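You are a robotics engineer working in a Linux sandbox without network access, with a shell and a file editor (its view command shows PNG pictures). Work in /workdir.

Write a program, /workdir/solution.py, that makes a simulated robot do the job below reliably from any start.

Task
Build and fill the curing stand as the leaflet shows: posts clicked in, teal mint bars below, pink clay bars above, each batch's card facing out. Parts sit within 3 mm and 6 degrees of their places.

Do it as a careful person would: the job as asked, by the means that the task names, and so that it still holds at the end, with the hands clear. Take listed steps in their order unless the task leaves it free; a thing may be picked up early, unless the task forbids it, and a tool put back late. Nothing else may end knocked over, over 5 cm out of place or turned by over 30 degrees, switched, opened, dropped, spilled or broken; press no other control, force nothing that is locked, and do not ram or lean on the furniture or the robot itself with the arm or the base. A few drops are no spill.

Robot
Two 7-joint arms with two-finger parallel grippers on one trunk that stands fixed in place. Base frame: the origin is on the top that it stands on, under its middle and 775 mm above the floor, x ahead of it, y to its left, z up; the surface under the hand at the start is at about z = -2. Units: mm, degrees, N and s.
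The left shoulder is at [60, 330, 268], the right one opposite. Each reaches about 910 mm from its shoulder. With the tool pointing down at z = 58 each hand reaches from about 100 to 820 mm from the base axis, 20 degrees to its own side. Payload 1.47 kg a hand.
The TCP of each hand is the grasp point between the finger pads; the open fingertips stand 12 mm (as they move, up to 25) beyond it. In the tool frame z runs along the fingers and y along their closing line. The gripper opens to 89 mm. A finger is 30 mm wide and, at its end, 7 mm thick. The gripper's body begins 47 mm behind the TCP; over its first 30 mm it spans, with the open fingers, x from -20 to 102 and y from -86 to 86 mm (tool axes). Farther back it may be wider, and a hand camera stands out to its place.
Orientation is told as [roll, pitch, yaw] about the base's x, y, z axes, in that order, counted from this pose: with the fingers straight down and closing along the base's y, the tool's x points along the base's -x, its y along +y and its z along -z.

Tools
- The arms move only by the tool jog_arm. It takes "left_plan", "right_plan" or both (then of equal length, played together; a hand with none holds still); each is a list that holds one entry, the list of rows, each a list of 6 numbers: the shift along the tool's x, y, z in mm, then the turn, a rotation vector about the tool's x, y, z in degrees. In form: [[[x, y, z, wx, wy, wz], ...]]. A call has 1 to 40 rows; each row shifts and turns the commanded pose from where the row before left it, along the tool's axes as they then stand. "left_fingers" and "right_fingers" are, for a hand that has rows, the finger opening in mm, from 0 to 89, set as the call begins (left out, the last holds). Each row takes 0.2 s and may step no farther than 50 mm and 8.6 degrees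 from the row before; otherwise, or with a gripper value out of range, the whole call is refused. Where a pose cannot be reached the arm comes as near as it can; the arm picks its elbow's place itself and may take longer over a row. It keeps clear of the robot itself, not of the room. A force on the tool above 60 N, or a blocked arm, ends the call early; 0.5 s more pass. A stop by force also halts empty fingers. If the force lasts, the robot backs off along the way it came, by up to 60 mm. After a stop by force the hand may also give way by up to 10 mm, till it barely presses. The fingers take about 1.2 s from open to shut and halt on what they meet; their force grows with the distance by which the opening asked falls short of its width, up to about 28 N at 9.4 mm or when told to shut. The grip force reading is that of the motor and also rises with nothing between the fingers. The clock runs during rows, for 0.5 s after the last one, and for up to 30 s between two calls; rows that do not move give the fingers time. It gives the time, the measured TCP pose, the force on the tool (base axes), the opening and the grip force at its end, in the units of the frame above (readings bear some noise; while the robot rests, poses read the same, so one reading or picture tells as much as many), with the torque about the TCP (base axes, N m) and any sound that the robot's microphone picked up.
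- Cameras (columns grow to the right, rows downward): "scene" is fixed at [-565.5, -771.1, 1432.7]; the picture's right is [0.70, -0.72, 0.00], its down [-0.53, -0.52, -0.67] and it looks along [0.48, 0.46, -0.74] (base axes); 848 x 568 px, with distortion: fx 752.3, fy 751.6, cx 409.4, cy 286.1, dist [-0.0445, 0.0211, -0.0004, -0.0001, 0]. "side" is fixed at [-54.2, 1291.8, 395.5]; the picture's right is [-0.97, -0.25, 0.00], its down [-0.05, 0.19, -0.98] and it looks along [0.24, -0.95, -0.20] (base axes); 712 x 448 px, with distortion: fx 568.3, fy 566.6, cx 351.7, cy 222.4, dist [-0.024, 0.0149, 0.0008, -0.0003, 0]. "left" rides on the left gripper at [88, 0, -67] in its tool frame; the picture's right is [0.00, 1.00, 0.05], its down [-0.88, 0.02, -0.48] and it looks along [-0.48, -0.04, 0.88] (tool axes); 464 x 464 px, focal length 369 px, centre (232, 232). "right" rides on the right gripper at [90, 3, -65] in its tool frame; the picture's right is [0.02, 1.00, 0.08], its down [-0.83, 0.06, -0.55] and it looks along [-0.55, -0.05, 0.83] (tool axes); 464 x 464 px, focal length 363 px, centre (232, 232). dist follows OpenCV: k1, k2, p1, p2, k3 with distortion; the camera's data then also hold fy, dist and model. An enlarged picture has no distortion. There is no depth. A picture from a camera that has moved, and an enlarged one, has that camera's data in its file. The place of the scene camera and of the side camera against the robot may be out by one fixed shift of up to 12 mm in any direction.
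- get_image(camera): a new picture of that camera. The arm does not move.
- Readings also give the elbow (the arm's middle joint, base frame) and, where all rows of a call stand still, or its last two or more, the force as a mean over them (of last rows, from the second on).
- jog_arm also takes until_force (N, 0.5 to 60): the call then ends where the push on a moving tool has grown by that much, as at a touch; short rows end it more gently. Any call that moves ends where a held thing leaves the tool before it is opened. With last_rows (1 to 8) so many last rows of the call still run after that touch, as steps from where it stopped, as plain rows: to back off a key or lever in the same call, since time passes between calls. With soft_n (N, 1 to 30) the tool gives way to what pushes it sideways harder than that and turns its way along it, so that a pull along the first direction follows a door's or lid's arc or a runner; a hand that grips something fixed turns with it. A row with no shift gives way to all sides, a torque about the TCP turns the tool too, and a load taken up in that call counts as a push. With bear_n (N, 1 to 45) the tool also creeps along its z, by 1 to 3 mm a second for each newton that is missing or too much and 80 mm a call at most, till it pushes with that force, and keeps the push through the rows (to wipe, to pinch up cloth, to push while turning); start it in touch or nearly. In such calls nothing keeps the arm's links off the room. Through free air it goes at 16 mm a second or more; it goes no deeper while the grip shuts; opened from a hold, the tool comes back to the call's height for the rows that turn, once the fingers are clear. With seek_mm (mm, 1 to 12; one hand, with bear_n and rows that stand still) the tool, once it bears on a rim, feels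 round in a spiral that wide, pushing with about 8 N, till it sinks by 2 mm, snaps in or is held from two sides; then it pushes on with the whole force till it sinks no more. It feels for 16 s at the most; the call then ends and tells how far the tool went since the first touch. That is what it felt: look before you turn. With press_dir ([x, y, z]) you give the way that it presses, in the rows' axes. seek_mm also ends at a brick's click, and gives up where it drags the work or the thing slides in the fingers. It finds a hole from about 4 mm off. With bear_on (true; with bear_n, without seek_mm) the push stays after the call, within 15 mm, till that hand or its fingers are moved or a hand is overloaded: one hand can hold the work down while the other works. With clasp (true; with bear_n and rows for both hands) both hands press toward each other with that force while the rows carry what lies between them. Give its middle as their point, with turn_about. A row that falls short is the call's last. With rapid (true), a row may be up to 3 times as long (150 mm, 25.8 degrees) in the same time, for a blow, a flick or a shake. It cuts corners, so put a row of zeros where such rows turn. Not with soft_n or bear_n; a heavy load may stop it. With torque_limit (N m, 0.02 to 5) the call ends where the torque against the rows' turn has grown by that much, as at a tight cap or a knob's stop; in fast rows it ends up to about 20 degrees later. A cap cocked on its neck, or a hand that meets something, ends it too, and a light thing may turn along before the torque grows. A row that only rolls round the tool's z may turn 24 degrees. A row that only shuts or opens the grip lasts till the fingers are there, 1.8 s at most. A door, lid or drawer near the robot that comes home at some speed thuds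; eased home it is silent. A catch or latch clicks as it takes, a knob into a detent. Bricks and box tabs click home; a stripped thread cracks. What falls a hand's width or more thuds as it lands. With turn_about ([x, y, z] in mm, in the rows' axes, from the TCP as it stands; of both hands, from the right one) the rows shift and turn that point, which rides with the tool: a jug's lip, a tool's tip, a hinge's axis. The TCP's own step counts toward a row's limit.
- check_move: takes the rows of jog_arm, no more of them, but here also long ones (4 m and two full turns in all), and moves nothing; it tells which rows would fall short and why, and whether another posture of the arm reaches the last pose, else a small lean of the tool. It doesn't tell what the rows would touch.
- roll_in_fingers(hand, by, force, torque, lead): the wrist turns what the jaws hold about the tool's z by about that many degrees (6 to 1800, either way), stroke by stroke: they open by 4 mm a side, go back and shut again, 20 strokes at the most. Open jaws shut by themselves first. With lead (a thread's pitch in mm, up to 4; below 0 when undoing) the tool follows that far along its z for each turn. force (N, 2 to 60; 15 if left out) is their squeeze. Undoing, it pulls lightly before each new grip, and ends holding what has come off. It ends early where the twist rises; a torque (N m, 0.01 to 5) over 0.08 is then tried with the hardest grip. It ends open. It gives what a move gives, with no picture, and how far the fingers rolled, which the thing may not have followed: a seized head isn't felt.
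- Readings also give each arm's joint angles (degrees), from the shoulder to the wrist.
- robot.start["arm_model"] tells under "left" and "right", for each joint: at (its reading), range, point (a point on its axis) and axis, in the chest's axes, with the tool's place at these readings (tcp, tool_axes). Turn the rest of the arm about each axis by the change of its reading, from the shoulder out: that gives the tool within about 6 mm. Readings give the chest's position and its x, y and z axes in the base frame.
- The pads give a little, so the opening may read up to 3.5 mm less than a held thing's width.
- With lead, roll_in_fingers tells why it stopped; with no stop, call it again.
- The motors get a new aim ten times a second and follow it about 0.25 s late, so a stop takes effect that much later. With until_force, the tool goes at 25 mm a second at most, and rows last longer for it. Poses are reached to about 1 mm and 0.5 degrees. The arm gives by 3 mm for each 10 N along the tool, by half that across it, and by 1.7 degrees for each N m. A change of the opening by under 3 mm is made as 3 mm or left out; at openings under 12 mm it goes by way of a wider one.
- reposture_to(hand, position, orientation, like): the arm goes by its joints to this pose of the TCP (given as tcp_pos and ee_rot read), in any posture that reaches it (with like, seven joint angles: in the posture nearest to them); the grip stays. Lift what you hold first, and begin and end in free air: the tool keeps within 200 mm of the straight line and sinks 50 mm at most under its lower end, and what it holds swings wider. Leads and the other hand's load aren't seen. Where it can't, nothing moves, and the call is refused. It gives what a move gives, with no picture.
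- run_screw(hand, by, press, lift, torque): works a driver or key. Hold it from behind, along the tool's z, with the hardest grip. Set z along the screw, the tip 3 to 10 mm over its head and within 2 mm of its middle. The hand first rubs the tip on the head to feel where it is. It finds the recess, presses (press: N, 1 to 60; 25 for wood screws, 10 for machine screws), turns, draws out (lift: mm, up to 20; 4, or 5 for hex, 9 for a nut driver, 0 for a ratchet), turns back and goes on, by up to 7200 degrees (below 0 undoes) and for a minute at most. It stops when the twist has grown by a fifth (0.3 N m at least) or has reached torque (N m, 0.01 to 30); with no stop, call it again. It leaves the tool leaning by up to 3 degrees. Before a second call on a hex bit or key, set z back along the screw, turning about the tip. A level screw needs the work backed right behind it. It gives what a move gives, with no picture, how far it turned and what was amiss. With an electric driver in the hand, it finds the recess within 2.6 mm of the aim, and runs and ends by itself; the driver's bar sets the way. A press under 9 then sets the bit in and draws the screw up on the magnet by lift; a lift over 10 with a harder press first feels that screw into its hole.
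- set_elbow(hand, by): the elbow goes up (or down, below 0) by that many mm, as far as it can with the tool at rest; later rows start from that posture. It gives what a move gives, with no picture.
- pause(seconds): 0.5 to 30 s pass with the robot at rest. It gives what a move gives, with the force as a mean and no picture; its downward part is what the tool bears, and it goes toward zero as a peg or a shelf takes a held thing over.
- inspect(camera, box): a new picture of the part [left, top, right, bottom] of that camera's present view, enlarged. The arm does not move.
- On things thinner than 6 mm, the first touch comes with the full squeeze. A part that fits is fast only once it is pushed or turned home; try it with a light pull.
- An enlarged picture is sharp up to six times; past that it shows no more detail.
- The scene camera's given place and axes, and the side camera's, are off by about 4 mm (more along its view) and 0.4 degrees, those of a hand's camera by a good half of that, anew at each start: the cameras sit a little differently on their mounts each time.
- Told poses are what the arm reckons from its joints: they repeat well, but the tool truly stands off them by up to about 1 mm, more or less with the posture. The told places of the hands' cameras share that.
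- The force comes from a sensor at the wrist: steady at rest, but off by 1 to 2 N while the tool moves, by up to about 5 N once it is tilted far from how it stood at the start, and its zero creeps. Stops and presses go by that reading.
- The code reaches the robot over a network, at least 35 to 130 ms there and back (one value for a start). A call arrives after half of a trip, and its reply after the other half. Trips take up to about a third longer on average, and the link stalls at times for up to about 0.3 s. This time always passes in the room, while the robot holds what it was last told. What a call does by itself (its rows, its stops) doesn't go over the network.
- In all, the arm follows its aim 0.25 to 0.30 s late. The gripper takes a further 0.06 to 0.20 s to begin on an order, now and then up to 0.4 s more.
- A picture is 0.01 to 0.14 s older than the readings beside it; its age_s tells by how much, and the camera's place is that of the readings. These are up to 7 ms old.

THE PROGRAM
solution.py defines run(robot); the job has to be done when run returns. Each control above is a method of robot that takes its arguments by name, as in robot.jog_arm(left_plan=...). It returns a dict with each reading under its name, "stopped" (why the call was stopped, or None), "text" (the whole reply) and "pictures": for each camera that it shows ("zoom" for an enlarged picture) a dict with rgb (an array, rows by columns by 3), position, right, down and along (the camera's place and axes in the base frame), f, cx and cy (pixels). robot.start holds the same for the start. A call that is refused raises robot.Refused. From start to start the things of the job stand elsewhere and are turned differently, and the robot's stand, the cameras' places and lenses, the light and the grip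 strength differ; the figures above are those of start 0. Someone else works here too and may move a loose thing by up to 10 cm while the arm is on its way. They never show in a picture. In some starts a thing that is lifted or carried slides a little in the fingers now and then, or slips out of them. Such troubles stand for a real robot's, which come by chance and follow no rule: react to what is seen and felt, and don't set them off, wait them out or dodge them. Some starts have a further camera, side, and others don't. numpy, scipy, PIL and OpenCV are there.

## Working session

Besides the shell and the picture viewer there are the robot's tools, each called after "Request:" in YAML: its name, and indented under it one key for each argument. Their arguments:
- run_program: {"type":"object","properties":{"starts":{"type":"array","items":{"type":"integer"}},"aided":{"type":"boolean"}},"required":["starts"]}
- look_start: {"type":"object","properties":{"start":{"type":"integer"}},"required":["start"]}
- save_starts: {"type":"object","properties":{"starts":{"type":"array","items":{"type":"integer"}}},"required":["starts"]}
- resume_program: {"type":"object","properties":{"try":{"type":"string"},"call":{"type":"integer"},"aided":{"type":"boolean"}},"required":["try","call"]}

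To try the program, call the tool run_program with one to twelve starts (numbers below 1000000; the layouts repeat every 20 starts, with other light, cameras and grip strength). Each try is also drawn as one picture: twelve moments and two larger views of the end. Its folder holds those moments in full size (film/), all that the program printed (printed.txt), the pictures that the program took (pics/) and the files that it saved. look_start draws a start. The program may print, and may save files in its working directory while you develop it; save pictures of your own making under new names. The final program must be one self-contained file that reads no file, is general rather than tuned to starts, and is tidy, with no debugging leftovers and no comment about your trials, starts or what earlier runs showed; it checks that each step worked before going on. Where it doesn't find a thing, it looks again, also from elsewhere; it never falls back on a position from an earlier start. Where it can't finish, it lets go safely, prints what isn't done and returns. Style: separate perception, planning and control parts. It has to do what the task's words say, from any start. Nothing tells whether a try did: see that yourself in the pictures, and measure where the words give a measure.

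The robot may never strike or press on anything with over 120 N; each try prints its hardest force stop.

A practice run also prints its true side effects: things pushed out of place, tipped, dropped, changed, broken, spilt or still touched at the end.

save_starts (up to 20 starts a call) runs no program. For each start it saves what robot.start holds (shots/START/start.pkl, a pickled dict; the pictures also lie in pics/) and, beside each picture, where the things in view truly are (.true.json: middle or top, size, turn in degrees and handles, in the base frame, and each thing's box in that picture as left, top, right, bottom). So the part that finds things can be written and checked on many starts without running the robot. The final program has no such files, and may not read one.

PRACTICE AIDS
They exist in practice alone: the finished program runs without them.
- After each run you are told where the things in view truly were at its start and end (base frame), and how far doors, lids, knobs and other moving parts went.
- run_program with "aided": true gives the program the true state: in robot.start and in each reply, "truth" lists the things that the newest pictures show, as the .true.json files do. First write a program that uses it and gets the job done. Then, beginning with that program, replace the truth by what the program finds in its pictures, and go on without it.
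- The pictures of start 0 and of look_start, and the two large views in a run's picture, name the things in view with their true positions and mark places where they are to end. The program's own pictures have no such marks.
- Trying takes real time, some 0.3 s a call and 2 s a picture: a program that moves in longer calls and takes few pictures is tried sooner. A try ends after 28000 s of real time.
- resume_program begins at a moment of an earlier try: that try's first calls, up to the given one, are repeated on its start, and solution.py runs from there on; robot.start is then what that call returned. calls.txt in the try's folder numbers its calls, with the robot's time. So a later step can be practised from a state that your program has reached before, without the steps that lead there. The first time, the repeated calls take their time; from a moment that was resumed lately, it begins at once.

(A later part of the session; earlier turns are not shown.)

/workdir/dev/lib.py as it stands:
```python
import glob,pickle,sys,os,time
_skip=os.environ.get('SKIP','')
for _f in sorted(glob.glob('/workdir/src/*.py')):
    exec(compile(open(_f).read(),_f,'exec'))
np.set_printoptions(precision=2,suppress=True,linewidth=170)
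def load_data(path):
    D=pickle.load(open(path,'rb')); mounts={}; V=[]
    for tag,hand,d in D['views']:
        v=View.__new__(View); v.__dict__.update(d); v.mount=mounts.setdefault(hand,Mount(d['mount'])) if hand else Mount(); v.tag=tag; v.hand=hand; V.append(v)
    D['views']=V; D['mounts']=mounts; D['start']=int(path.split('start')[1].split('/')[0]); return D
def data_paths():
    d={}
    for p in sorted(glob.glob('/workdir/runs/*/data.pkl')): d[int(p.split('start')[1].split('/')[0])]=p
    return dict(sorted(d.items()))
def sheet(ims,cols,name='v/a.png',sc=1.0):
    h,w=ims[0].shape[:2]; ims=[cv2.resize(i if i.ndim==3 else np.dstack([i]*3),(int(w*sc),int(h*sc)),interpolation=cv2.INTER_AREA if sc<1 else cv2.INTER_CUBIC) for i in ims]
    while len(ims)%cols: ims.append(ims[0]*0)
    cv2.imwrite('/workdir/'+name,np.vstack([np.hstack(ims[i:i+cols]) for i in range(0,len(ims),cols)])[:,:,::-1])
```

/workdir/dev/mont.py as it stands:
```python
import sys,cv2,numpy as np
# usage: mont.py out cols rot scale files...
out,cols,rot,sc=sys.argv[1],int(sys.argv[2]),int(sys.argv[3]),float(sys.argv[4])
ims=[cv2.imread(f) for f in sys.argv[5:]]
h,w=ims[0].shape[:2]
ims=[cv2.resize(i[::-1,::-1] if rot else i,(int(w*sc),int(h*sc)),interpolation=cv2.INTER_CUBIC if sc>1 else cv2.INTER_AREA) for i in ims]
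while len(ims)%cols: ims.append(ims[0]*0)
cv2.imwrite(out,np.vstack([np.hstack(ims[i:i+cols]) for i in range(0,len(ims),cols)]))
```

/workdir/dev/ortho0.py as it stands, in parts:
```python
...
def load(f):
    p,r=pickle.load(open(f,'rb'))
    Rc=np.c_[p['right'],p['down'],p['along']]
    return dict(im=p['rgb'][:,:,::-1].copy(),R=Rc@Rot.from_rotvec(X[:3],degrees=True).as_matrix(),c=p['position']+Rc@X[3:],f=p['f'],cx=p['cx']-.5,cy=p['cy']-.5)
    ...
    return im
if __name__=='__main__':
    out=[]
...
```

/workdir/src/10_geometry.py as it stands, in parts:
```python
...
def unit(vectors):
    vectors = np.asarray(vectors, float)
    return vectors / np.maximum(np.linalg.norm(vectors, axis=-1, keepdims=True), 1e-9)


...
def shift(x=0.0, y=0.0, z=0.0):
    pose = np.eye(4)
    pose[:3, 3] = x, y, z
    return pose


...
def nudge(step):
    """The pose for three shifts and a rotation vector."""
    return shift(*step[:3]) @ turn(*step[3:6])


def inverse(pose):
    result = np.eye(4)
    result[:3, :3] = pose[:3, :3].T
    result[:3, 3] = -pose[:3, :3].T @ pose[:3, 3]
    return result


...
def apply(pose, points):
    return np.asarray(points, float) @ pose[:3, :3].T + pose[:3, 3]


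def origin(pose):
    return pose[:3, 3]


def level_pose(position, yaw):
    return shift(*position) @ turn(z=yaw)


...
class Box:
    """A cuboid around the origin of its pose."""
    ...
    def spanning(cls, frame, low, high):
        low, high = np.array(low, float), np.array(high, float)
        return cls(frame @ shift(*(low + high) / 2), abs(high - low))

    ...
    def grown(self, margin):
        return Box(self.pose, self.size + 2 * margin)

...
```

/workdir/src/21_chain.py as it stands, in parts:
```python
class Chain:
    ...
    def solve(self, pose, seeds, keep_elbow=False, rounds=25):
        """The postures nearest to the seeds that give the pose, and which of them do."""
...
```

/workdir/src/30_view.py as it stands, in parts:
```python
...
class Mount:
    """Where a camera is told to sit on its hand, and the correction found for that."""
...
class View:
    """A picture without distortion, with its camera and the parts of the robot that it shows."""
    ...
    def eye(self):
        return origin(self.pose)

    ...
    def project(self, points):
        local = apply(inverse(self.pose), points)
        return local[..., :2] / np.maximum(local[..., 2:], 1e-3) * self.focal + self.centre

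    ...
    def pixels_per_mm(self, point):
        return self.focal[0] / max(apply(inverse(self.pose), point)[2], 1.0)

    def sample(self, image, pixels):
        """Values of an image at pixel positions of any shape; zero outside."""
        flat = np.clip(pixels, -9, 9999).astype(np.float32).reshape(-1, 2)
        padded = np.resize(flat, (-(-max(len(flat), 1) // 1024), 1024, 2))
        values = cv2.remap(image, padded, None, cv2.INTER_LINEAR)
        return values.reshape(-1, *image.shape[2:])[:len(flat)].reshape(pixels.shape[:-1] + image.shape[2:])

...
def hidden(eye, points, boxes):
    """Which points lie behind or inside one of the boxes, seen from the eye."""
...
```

View /workdir/v/a.png

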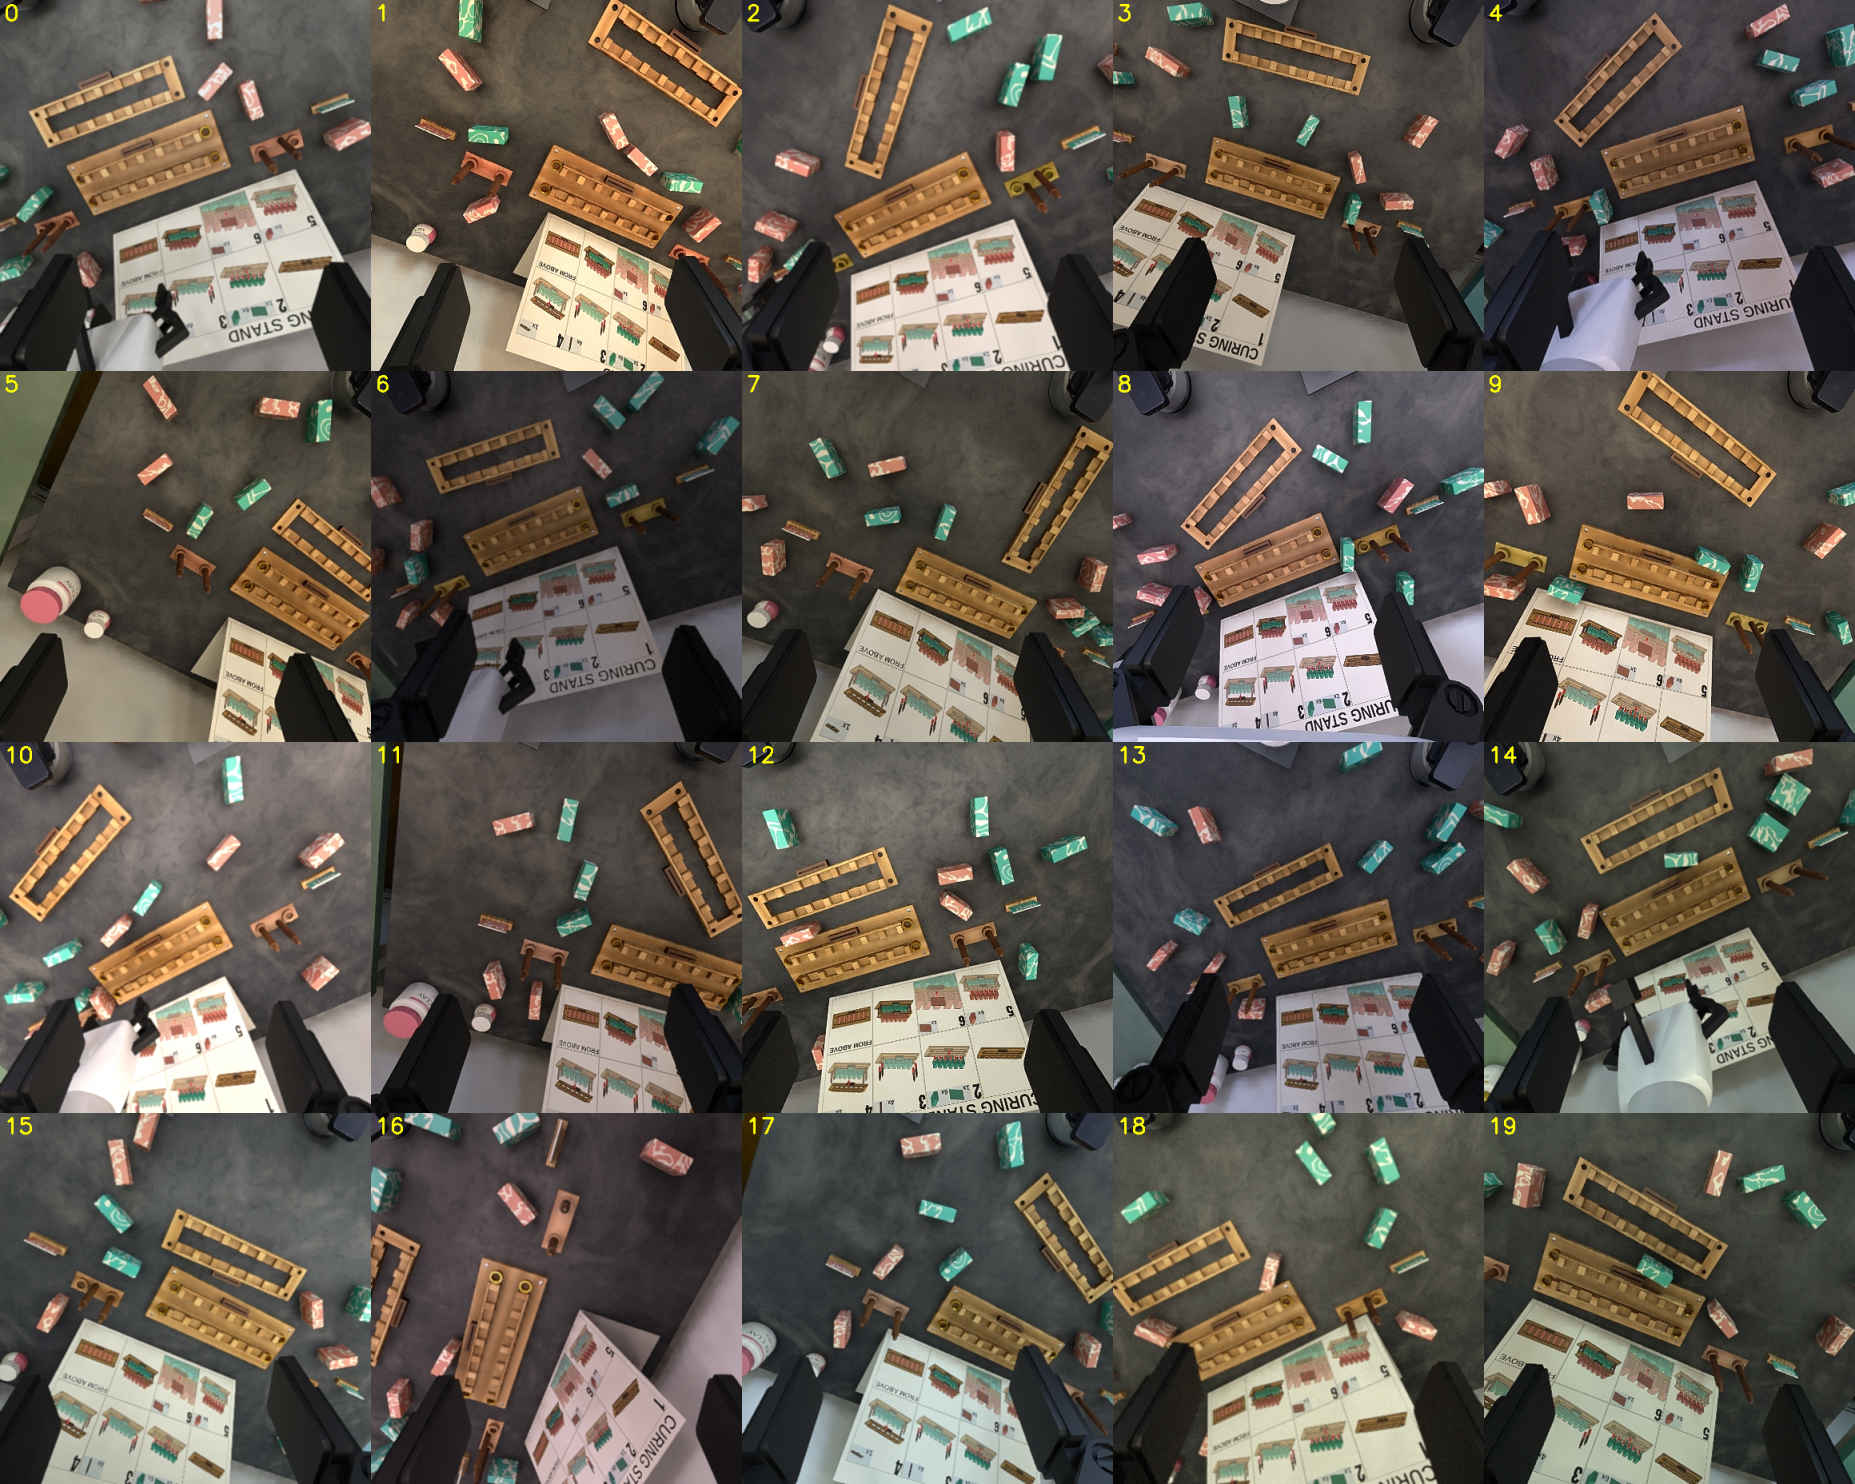

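```bash
cd /workdir && cat > dev/dims.py <<'E'
exec(open('/workdir/dev/lib.py').read())
M=Mount(correction=nudge([1.763,-0.294,0.586,0.221,0.372,-0.096]))
def ld(f):
    p,r=pickle.load(open(f,'rb')); v=View(p,np.zeros((0,4)),M); v.name=f.split('/')[-1]; return v
def peaks(v,px,nrm,reach):
    if not hasattr(v,'sm'): v.sm=cv2.GaussianBlur(v.rgb.astype(np.float32),(0,0),1.0)
    k=np.arange(-reach-2,reach+3); pr=v.sample(v.sm,px[:,None]+k[:,None]*nrm[:,None])
    g=np.linalg.norm(pr[:,2:]-pr[:,:-2],axis=2); a,b,c=g[:,:-2],g[:,1:-1],g[:,2:]
    pk=(b>a)&(b>=c)&(b>5); off=k[2:-2]+0.5*(a-c)/np.minimum(a-2*b+c,-1e-6)
    return np.where(pk,off,0),pk*b/(b+15)
def fit(model,views,x,sig,sched,names=None,cam=True):
    # model(x,view)->points,tangents,visible ; last 6 of x = camera correction
    x=np.array(x,float); x0=x.copy()
    def proj(x,v):
        if cam: M.correction=nudge(x[-6:])
        return v.project(model(x,v)[0])
    for reach in sched:
        rows=[]
        for v in views:
            if cam: M.correction=nudge(x[-6:])
            p,t,boxes=model(x,v); px=v.project(p); r=int(reach*v.pixels_per_mm(p.mean(0)))+2
            ok=(px>r+3).all(1)&(px<v.size-r-4).all(1)&~hidden(v.eye,p,[b.grown(-.15) for b in boxes])
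            if ok.sum()<5: continue
            d=unit(v.project(p+.1*t)-px); n=d[:,::-1]*[1,-1]
            J=np.stack([((proj(x+1e-3*e,v)-px)*n).sum(1)/1e-3 for e in np.eye(len(x))],1)[ok]
            sc=v.focal[0]/apply(inverse(v.pose),p[ok])[:,2]
            o,s=peaks(v,px[ok],n[ok],r); rows.append((J/sc[:,None],o/sc[:,None],s,n[ok]))
        nv=len(rows); dx=np.zeros(len(x)+2*nv); W0=np.r_[1/np.array(sig)**2,[1/.3**2]*2*nv]
        for sg in np.geomspace(reach/2,max(reach/6,.12),8):
            H=np.diag(W0); b=W0*np.r_[x0-x,np.zeros(2*nv)]; res=[]
            for i,(J,o,s,n) in enumerate(rows):
                Jf=np.zeros((len(J),len(dx))); Jf[:,:len(x)]=J; Jf[:,len(x)+2*i:len(x)+2*i+2]=n
                w=s*np.exp(-.5*((o-(Jf@dx)[:,None])/sg)**2); tot=w.sum(1)+1e-9; tg=(w*o).sum(1)/tot; c=tot/(tot+.1)/.3**2
                H+=Jf.T@(c[:,None]*Jf); b+=Jf.T@(c*tg); res.append((tot/(tot+.1)).mean())
            dx=np.linalg.solve(H,b)
        x+=dx[:len(x)]
    print('support',np.round(res,2),'view shifts',dx[len(x):].round(2))
    if names: print({n:round(float(a),2) for n,a in zip(names,x)},x[len(names):])
    if cam: M.correction=nudge(x[-6:])
    return x
def seg(a,b,n): 
    a,b=np.array(a,float),np.array(b,float); return a+np.linspace(.12,.88,n)[:,None]*(b-a),np.tile(unit(b-a),(n,1))
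def rect(x0,x1,y0,y1,z,nx,ny): return [seg((x0,y,z),(x1,y,z),nx) for y in (y0,y1)]+[seg((x,y0,z),(x,y1,z),ny) for x in (x0,x1)]
def circ(c,r,n=24):
    a=np.arange(n)*2*np.pi/n; return np.array(c)+r*np.c_[np.cos(a),np.sin(a),0*a],np.c_[-np.sin(a),np.cos(a),0*a]
def draw(model,x,views,cols=3,sc=1.3):
    ims=[]
    for v in views:
        p,t,boxes=model(x,v); ok=~hidden(v.eye,p,[b.grown(-.15) for b in boxes]); im=cv2.resize(v.rgb,None,fx=sc,fy=sc,interpolation=cv2.INTER_CUBIC)
        for q in (v.project(p[ok])+.5)*sc-.5:
            if abs(q).max()<3000: cv2.circle(im,tuple((q*8).round().astype(int)),10,(0,255,255),-1,cv2.LINE_AA,3)
        ims.append(im)
    sheet(ims,cols)
from types import SimpleNamespace as NS
def rack(d,zf):
    E=[];B=[]; I=np.eye(4); L=3*d.pitch+d.dw
    for s in (-1,1):
        for k in range(-3,4):
            c=k*d.pitch; E+=rect(c-d.dt,c+d.dt,s*d.ri,s*d.fi,zf+d.dh,6,6)
            for e in (-1,1): E+=[seg((c+e*d.dw,s*d.ri,zf+z),(c+e*d.dw,s*d.fi,zf+z),6) for z in (0,d.dc)]
            B+=[Box.spanning(I,(c-d.dw,s*d.ri,zf),(c+d.dw,s*d.fi,zf+d.dc)),Box.spanning(I,(c-d.dt,s*d.ri,zf),(c+d.dt,s*d.fi,zf+d.dh))]
            if k<3: E+=[seg((c+d.dw,s*y,zf+z),(c+d.pitch-d.dw,s*y,zf+z),8) for y,z in ((d.ri,0),(d.fi,0),(d.fi,d.fc),(d.fti,d.fh),(d.fto,d.fh),(d.fo,d.fc))]
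        B+=[Box.spanning(I,(-L,s*d.fi,zf-8),(L,s*d.fo,zf+d.fc)),Box.spanning(I,(-L,s*d.fti,zf),(L,s*d.fto,zf+d.fh)),Box.spanning(I,(-L,s*d.ri,zf-8),(L,s*d.fo,zf))]
    E+=rect(-d.hx,d.hx,-d.hy0,-d.hy1,d.hz,30,8)+rect(-d.sx,d.sx,-d.sy-d.sw,-d.sy+d.sw,d.hz,30,3)
    B+=[Box.spanning(I,(-d.hx,-d.hy0,5),(d.hx,-d.hy1,d.hz))]
    return E,B
SC=np.array([.899,.899,1.025])
def out(d,E,B):
    T=level_pose([d.x,d.y,d.z],d.yaw)
    return apply(T,np.concatenate([e[0] for e in E])*SC),np.concatenate([e[1] for e in E])@T[:3,:3].T,[Box(T@shift(*origin(b.pose)*SC),b.size*SC) for b in B]
if __name__=='__main__':
    V=[ld(f'runs/005_start0/{n}.pkl') for n in 'top topc side sidec end end2 top_0 side_0 end_0 end2_0'.split()]
    P=dict(x=389,y=51,z=-2,yaw=-93,kx=152,ky=30,kz=23.5,ro=11.5,rm=9.5,pitch=45,dw=8.5,dt=6,dh=9,dc=5,ri=20,fi=36.5,fc=5,fh=8,fti=38,fto=41,fo=42,zf=18,hx=35,hy0=42,hy1=58,hz=23,sx=31,sy=50,sw=1.8,bz=8,scx=170,scy=56,scr=3.7)
    names=list(P)
    def rings(x,v):
        d=NS(**{**P,**dict(zip(names,x))}); E=[];B=[]
        for a in (-1,1):
            for b in (-1,1): E+=[circ((a*d.kx,b*d.ky,d.kz),r) for r in (d.ro,d.rm)]
        return out(d,E,B)
    def model(x,v):
        d=NS(**dict(zip(names,x))); E,B=rack(d,d.zf)
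        for a in (-1,1):
            for b in (-1,1): E+=[circ((a*d.kx,b*d.ky,d.kz),r) for r in (d.ro,d.rm)]+[circ((a*d.scx,b*d.scy,d.bz+1),d.scr,12)]
            E+=[seg((-140,a*d.ri,d.bz),(140,a*d.ri,d.bz),60)]
        E+=[seg((-d.hx,-d.hy1,d.bz),(d.hx,-d.hy1,d.bz),20)]
        return out(d,E,B)
    x=np.r_[list(P.values()),1.763,-0.294,0.586,0.221,0.372,-0.096]; sig=np.r_[3,3,.01,2,[2]*(len(P)-4),.3,.3,.3,.05,.05,.05]
    x=fit(rings,V,x,sig,[3,2,1,.6],names)
    pickle.dump(x,open('/tmp/x.pkl','wb'))
    draw(model,x,V[:6])
E
python dev/dims.py
```

```text
support [0.9  0.85 0.83 0.89 0.89 0.84 0.85] view shifts [ 0.05 -0.1  -0.14 -0.    0.01 -0.04  0.06  0.1   0.07 -0.06 -0.11  0.03  0.07  0.02]
{'x': 389.06, 'y': 50.56, 'z': -2.0, 'yaw': -92.91, 'kx': 150.16, 'ky': 30.0, 'kz': 28.74, 'ro': 11.82, 'rm': 9.73, 'pitch': 45.0, 'dw': 8.5, 'dt': 6.0, 'dh': 9.0, 'dc': 5.0, 'ri': 20.0, 'fi': 36.5, 'fc': 5.0, 'fh': 8.0, 'fti': 38.0, 'fto': 41.0, 'fo': 42.0, 'zf': 18.0, 'hx': 35.0, 'hy0': 42.0, 'hy1': 58.0, 'hz': 23.0, 'sx': 31.0, 'sy': 50.0, 'sw': 1.8, 'bz': 8.0, 'scx': 170.0, 'scy': 56.0, 'scr': 3.7} [ 1.75 -0.23  0.6   0.21  0.36 -0.09]
```

View /workdir/v/a.png

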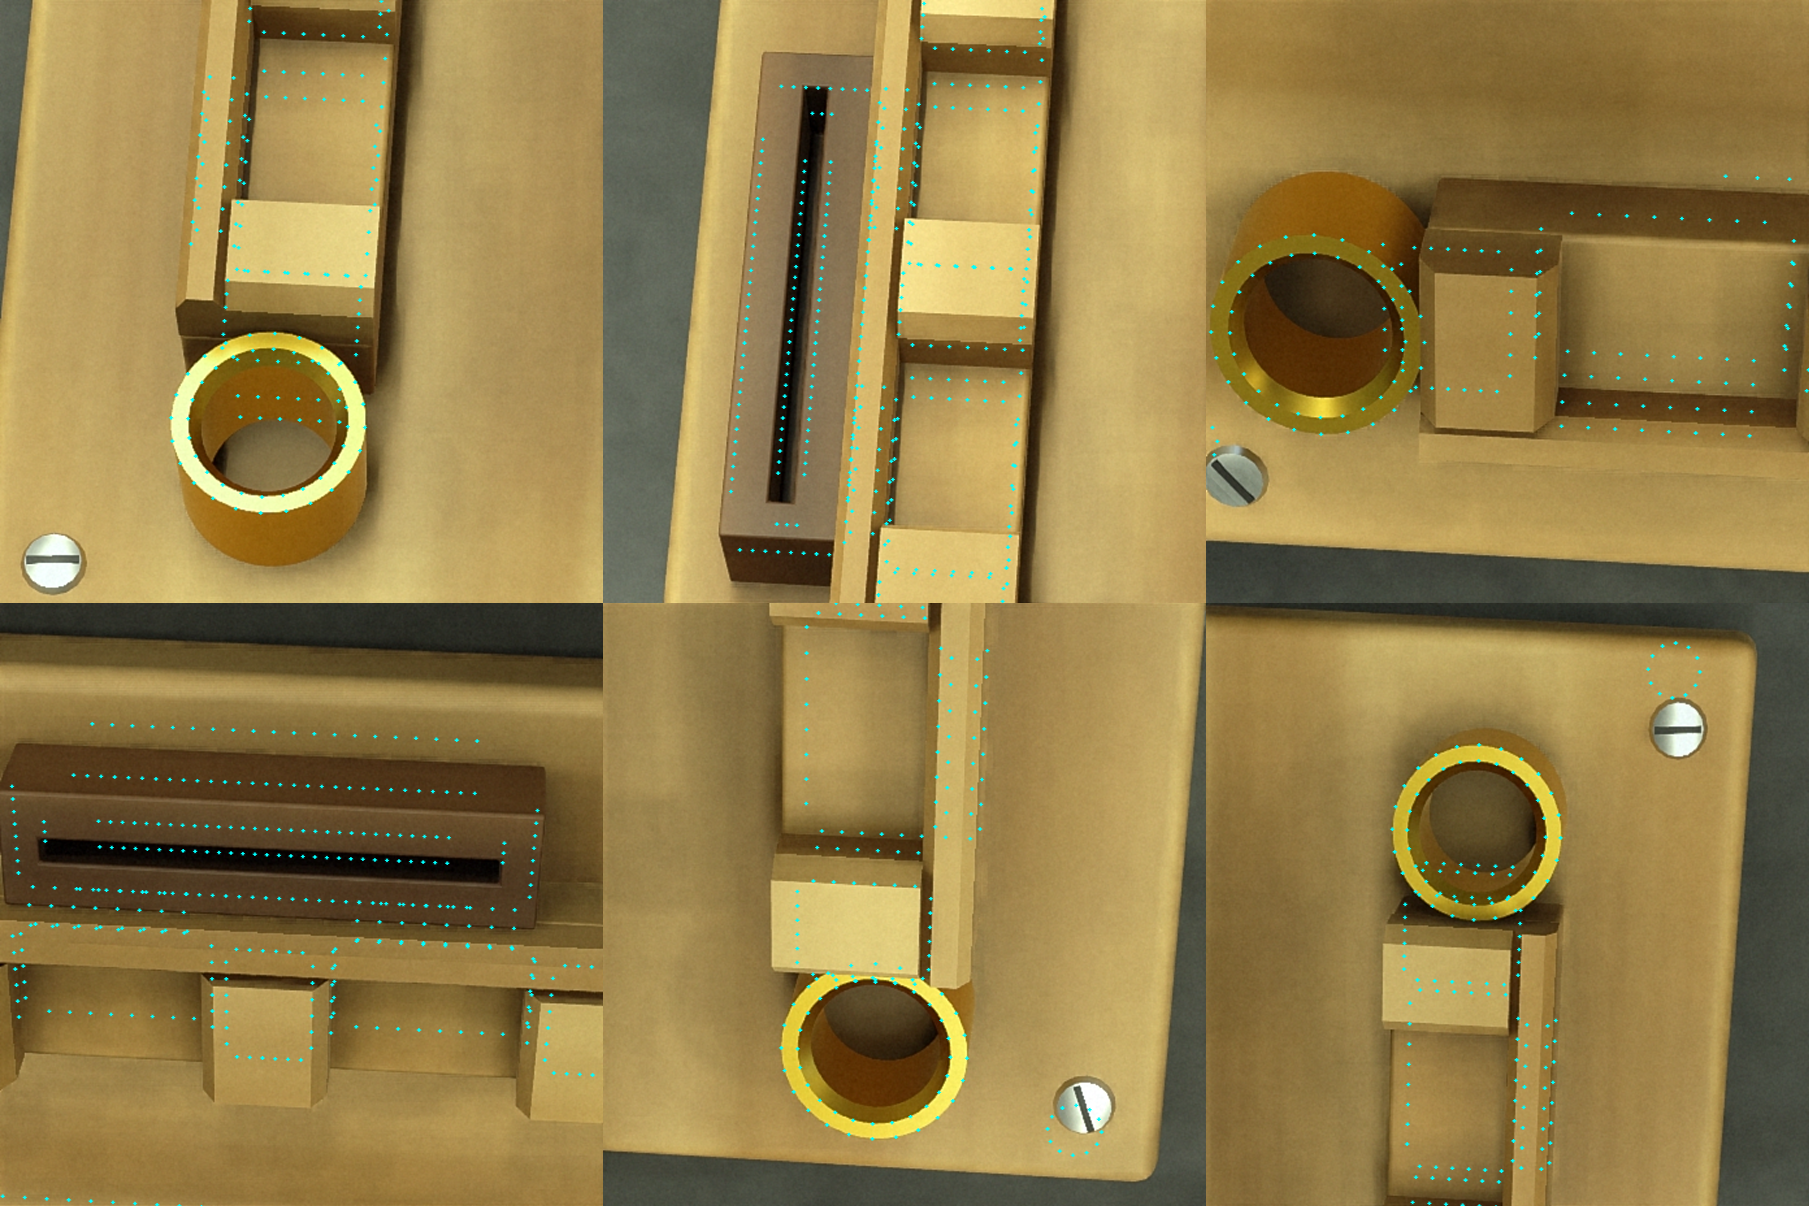

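```bash
cd /workdir && python - <<'E'
s=open('dev/dims.py').read()
import re
s=re.sub(r"P=dict\(x=389.*\n","P=dict(x=389.06,y=50.56,z=-2,yaw=-92.91,kx=150,ky=30,kz=28.7,ro=11.8,rm=9.7,pitch=44,dw=8,dt=6,dh=10,dc=6,ri=19,fi=36.5,fc=6,fh=9,fti=37.7,fto=41.3,fo=42.5,zf=22,hx=36,hy0=42,hy1=58,hz=26,sx=31,sy=50,sw=1.8,bz=12,scx=166,scy=56,scr=4)\n",s)
s=s.replace("x=fit(rings,V,x,sig,[3,2,1,.6],names)","x=fit(model,V,x,sig,[2,1.5,1,.6,.6],names)")
open('dev/dims.py','w').write(s)
E
python dev/dims.py
```

```text
support [0.74 0.82 0.72 0.8  0.73 0.76 0.73 0.73 0.78 0.69] view shifts [ 0.08 -0.09 -0.11 -0.08 -0.16  0.03 -0.06 -0.1   0.02 -0.07  0.13  0.17  0.08 -0.04 -0.11  0.06 -0.1   0.03  0.19  0.1 ]
{'x': 389.07, 'y': 50.61, 'z': -2.0, 'yaw': -92.89, 'kx': 150.19, 'ky': 30.02, 'kz': 28.64, 'ro': 11.83, 'rm': 9.74, 'pitch': 44.07, 'dw': 8.54, 'dt': 6.75, 'dh': 9.36, 'dc': 0.07, 'ri': 18.04, 'fi': 35.92, 'fc': 3.02, 'fh': 5.97, 'fti': 35.76, 'fto': 42.06, 'fo': 42.55, 'zf': 26.3, 'hx': 35.87, 'hy0': 42.0, 'hy1': 58.11, 'hz': 28.61, 'sx': 30.77, 'sy': 50.17, 'sw': 1.76, 'bz': 15.09, 'scx': 164.61, 'scy': 55.74, 'scr': 2.27} [ 1.8  -0.3   0.58  0.19  0.36 -0.09]
```

View /workdir/v/a.png

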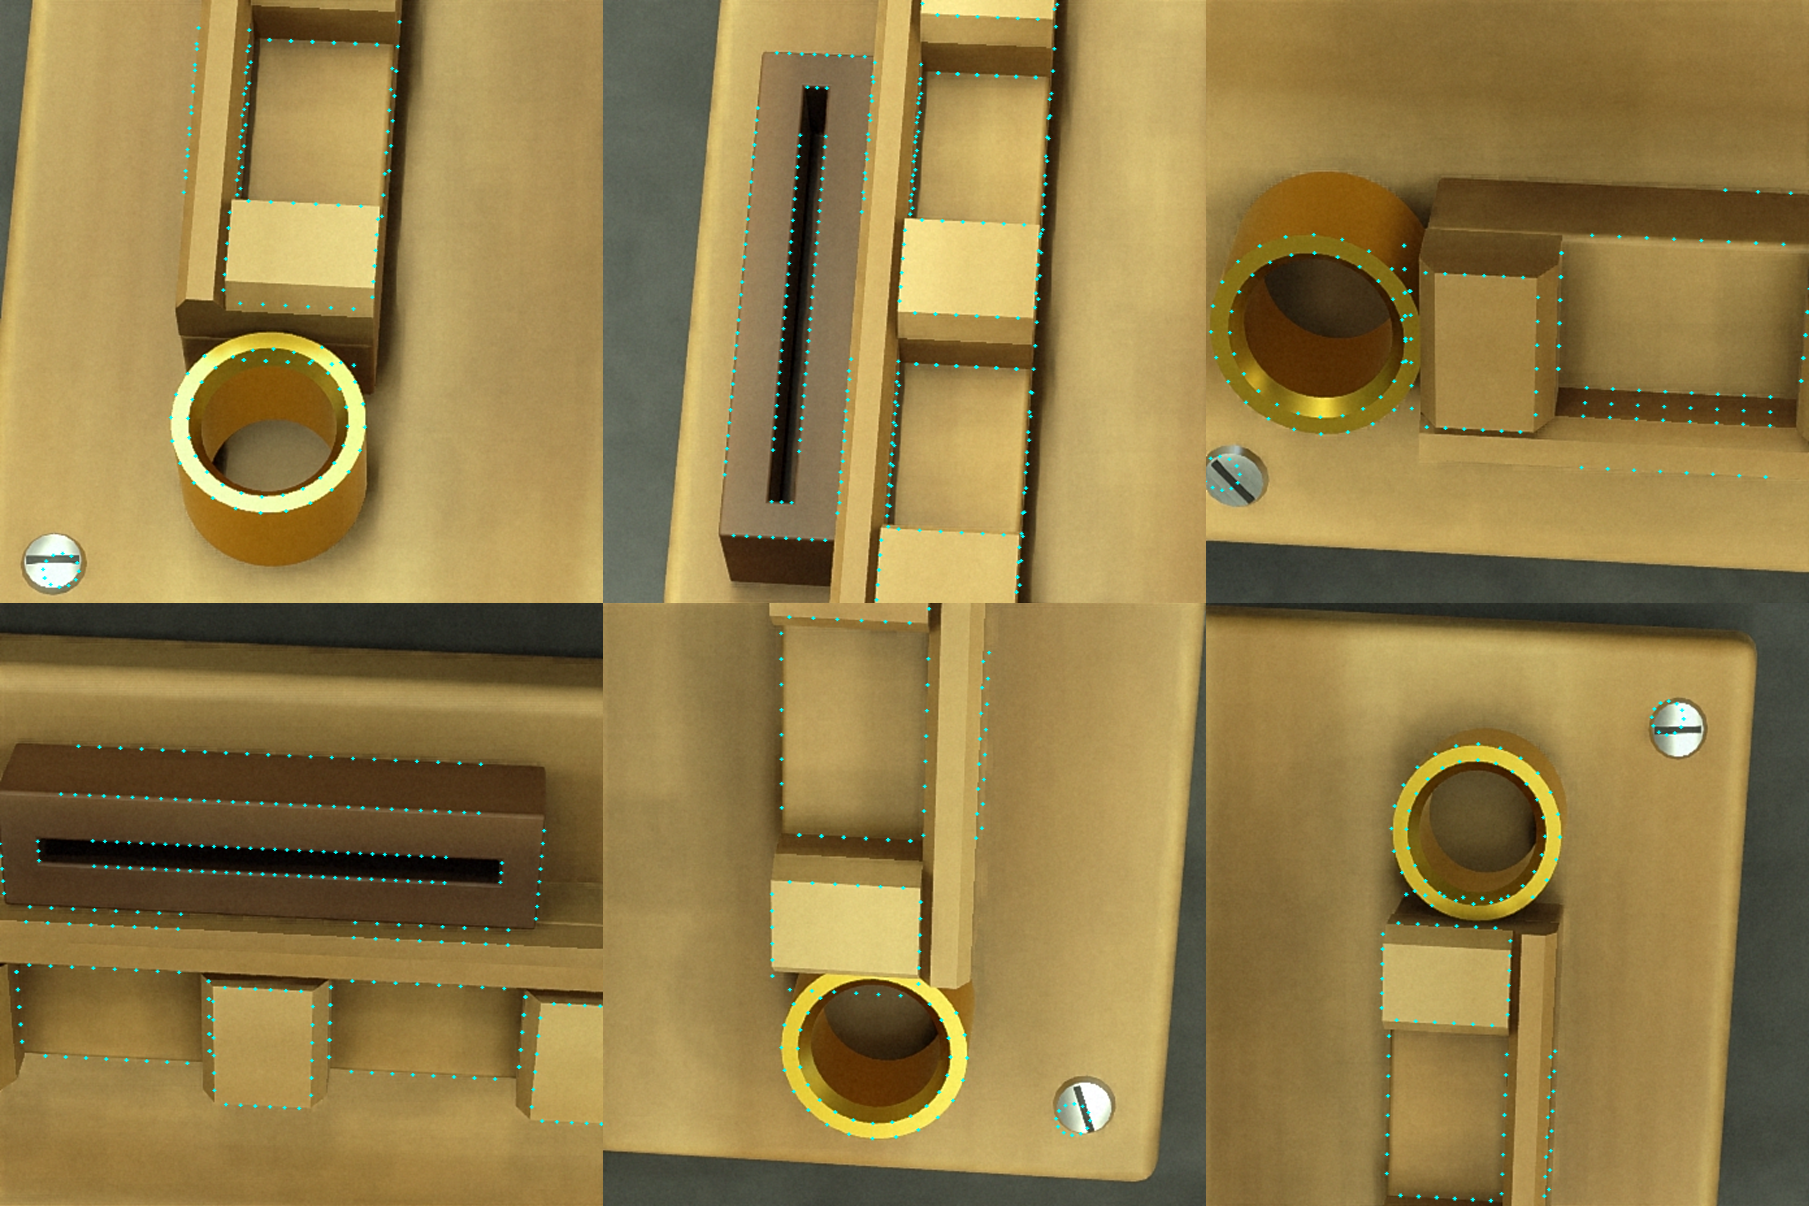

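```bash
cd /workdir && python - <<'E'
s=open('dev/dims.py').read()
import re
s=re.sub(r"P=dict\(x=389.*\n","P=dict(x=389.06,y=50.56,z=-1.4,yaw=-92.91,kx=150,ky=30,kz=28,ro=11.8,rm=9.7,pitch=44,dw=8.5,dt=6.7,dh=9,dc=5,ri=18,fi=36,fc=5,fh=9,fti=37.5,fto=41,fo=42,zf=26,hx=36,hy0=42,hy1=58,hz=28,sx=31,sy=50,sw=1.8,bz=14,scx=165,scy=55,scr=3.8,L=138,Lt=136.3)\n",s)
s=s.replace("L=3*d.pitch+d.dw","L=d.L")
s=s.replace("rect(c-d.dt,c+d.dt,","rect(max(c-d.dt,-d.Lt),min(c+d.dt,d.Lt),").replace("seg((c+e*d.dw,s*d.ri,zf+z),(c+e*d.dw,","seg((np.clip(c+e*d.dw,-L,L),s*d.ri,zf+z),(np.clip(c+e*d.dw,-L,L),")
s=s.replace("(c-d.dw,s*d.ri,zf),(c+d.dw,","(max(-L,c-d.dw),s*d.ri,zf),(min(L,c+d.dw),").replace("(c-d.dt,s*d.ri,zf),(c+d.dt,","(max(-d.Lt,c-d.dt),s*d.ri,zf),(min(d.Lt,c+d.dt),")
s=s.replace("[2,1.5,1,.6,.6]","[1,1,.6,.6]").replace("SC=np.array([.899,.899,1.025])","SC=np.array([.9,.9,1.025])")
s+='''
    V2=[ld(f'runs/005_start0/{n}.pkl') for n in 'uside uend uside_0 uend_0 side_0 end_0 end2_0 top_0'.split()]
    Q={**dict(zip(names,x)),**dict(x=241,y=34,yaw=-95,zf=12,hz=14,ez=12,ex=163,ey=42,ei=138,hr=5.2,hr2=5.2,kx=150,ky=30,z0=0)}; n2=list(Q)
    def upper(x,v):
        d=NS(**dict(zip(n2,x))); E,B=rack(d,d.zf)
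        for a in (-1,1):
            for b in (-1,1): E+=[circ((a*d.kx,b*d.ky,d.ez),d.hr if a>0 else d.hr2)]
            E+=rect(a*d.ei,a*d.ex,-d.ey,d.ey,d.ez,8,25)+rect(a*d.ei,a*d.ex,-d.ey,d.ey,d.z0,8,25); B+=[Box.spanning(np.eye(4),(a*d.ei,-d.ey,d.z0),(a*d.ex,d.ey,d.ez))]
        return out(d,E,B)
    x=fit(upper,V2,np.r_[list(Q.values()),x[-6:]],np.r_[3,3,.01,2,[1]*(len(Q)-4),[.01]*3,[.002]*3],[2,1.5,1,.6,.6],n2)
    draw(upper,x,V2[:6],3,1.1)
'''
open('dev/dims.py','w').write(s)
E
python dev/dims.py; R=runs/005_start0; python dev/mont.py v/b.png 4 0 1.0 $R/card.png $R/card2.png $R/card_0.png $R/card_1.png
```

```text
support [0.83 0.81 0.8  0.81 0.8  0.79 0.84 0.82 0.82 0.8 ] view shifts [ 0.09 -0.03 -0.16 -0.05 -0.12  0.01 -0.04 -0.2  -0.02 -0.07  0.12  0.15  0.16  0.02 -0.09  0.02 -0.1   0.07  0.13  0.06]
{'x': 389.01, 'y': 50.61, 'z': -1.4, 'yaw': -92.89, 'kx': 150.02, 'ky': 29.95, 'kz': 28.2, 'ro': 11.81, 'rm': 9.72, 'pitch': 44.0, 'dw': 8.7, 'dt': 6.72, 'dh': 9.14, 'dc': 6.09, 'ri': 17.96, 'fi': 35.76, 'fc': 5.83, 'fh': 8.18, 'fti': 37.19, 'fto': 40.45, 'fo': 41.95, 'zf': 26.06, 'hx': 35.8, 'hy0': 41.92, 'hy1': 57.93, 'hz': 28.11, 'sx': 30.8, 'sy': 49.99, 'sw': 1.76, 'bz': 14.64, 'scx': 164.68, 'scy': 55.13, 'scr': 2.44, 'L': 138.09, 'Lt': 136.07} [ 1.79 -0.27  0.52  0.19  0.36 -0.1 ]
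support [0.5  0.52 0.41 0.61] view shifts [-0.02 -0.04  0.05 -0.08 -0.02 -0.06  0.09  0.01]
{'x': 241.26, 'y': 34.3, 'z': -1.4, 'yaw': -94.83, 'kx': 149.72, 'ky': 32.12, 'kz': 28.2, 'ro': 11.81, 'rm': 9.72, 'pitch': 44.03, 'dw': 8.68, 'dt': 6.77, 'dh': 9.08, 'dc': 5.92, 'ri': 19.06, 'fi': 35.24, 'fc': 6.62, 'fh': 6.94, 'fti': 35.21, 'fto': 41.52, 'fo': 41.51, 'zf': 11.84, 'hx': 35.88, 'hy0': 42.11, 'hy1': 58.2, 'hz': 13.76, 'sx': 30.8, 'sy': 50.74, 'sw': 0.0, 'bz': 14.64, 'scx': 164.68, 'scy': 55.13, 'scr': 2.44, 'L': 138.38, 'Lt': 136.1, 'ez': 11.78, 'ex': 163.08, 'ey': 40.88, 'ei': 138.2, 'hr': 3.55, 'hr2': 5.2, 'z0': 0.21} [ 1.79 -0.27  0.52  0.19  0.36 -0.1 ]
```

View /workdir/v/a.png

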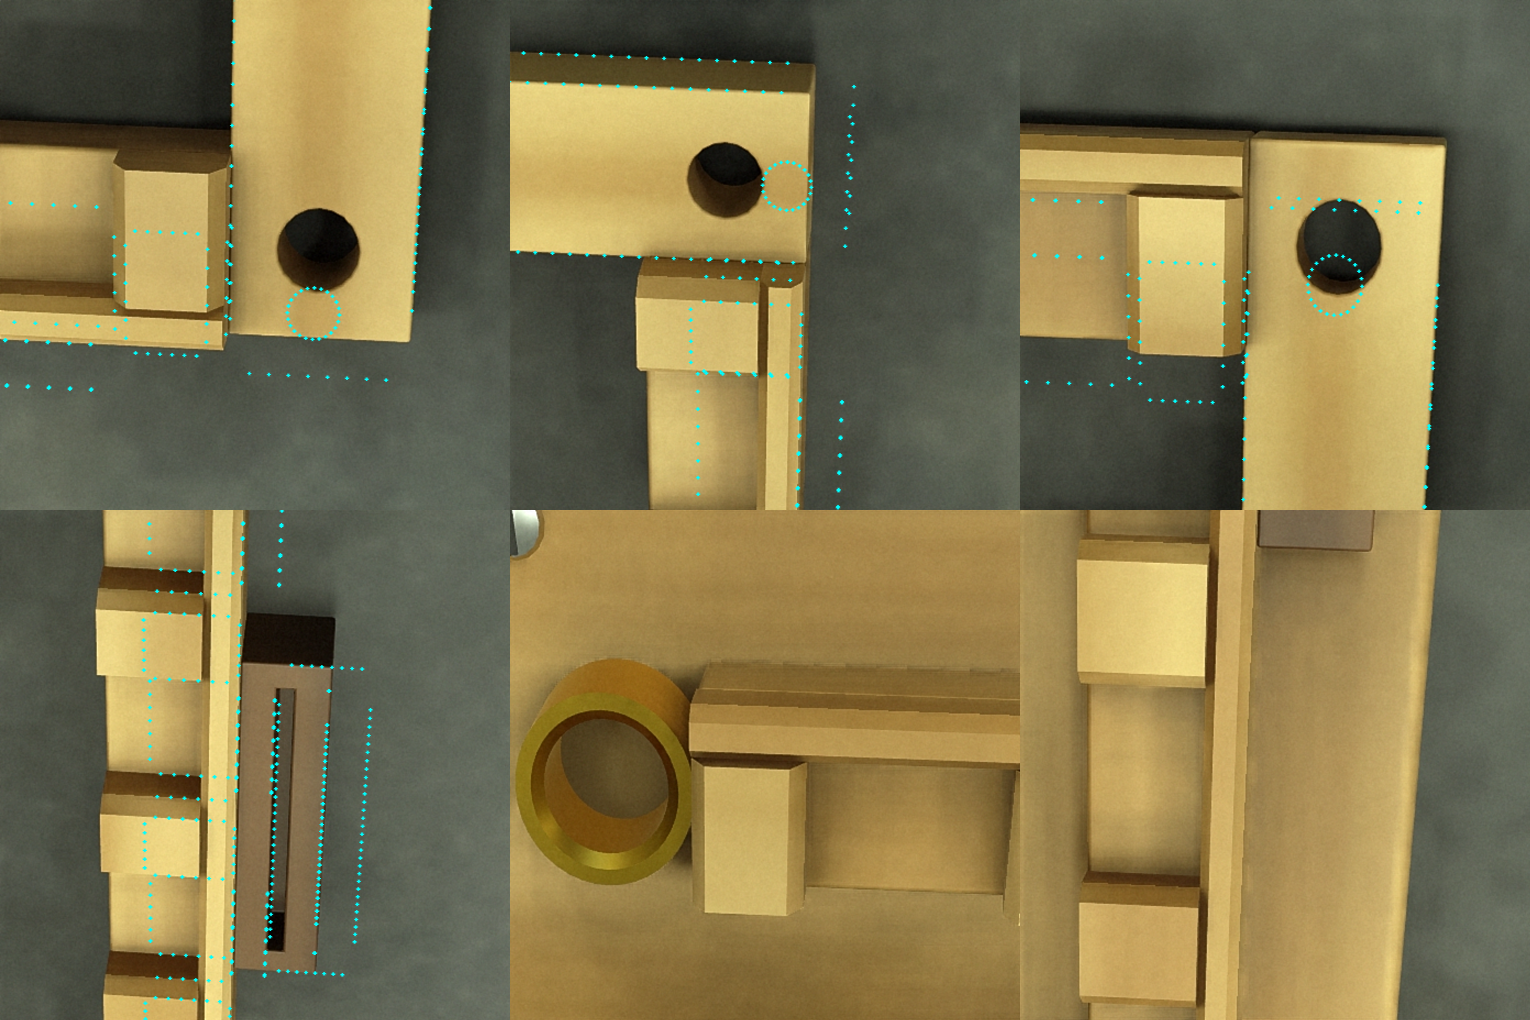

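View /workdir/v/b.png

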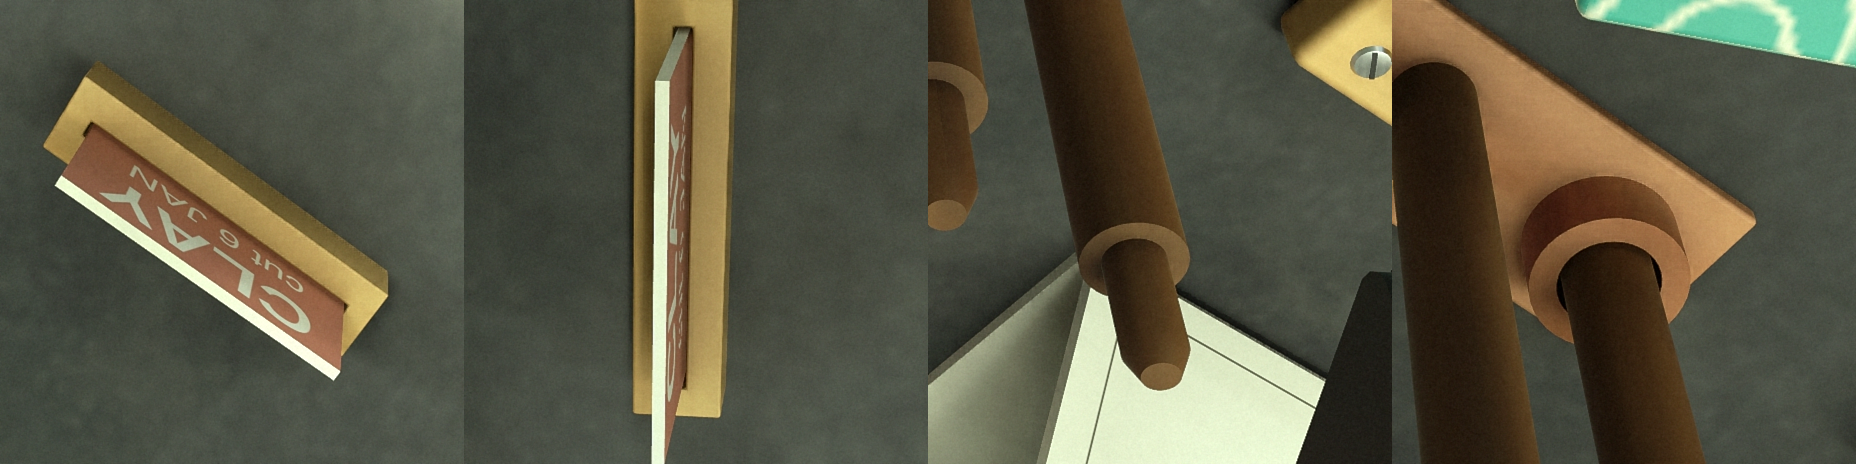

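```bash
cd /workdir && sed -i 's/dict(x=241,y=34,yaw=-95/dict(x=248.3,y=33.6,yaw=-94.8/' dev/dims.py && python dev/dims.py | tail -2 && R=runs/003_start0 && python dev/mont.py v/b.png 7 0 0.6 $R/v*.png
```

```text
support [0.85 0.85 0.86 0.86] view shifts [-0.07  0.14 -0.06 -0.12 -0.07  0.04 -0.06 -0.05]
{'x': 247.28, 'y': 33.69, 'z': -1.4, 'yaw': -94.84, 'kx': 150.06, 'ky': 29.95, 'kz': 28.2, 'ro': 11.81, 'rm': 9.72, 'pitch': 44.01, 'dw': 8.61, 'dt': 6.74, 'dh': 9.23, 'dc': 6.06, 'ri': 17.98, 'fi': 35.75, 'fc': 6.05, 'fh': 8.26, 'fti': 37.18, 'fto': 40.43, 'fo': 42.03, 'zf': 11.87, 'hx': 35.88, 'hy0': 41.82, 'hy1': 57.65, 'hz': 13.94, 'sx': 30.86, 'sy': 50.06, 'sw': 1.83, 'bz': 14.64, 'scx': 164.68, 'scy': 55.13, 'scr': 2.44, 'L': 138.18, 'Lt': 136.06, 'ez': 12.09, 'ex': 163.02, 'ey': 41.89, 'ei': 138.22, 'hr': 5.54, 'hr2': 5.2, 'z0': 0.4} [ 1.79 -0.27  0.52  0.19  0.36 -0.1 ]
```

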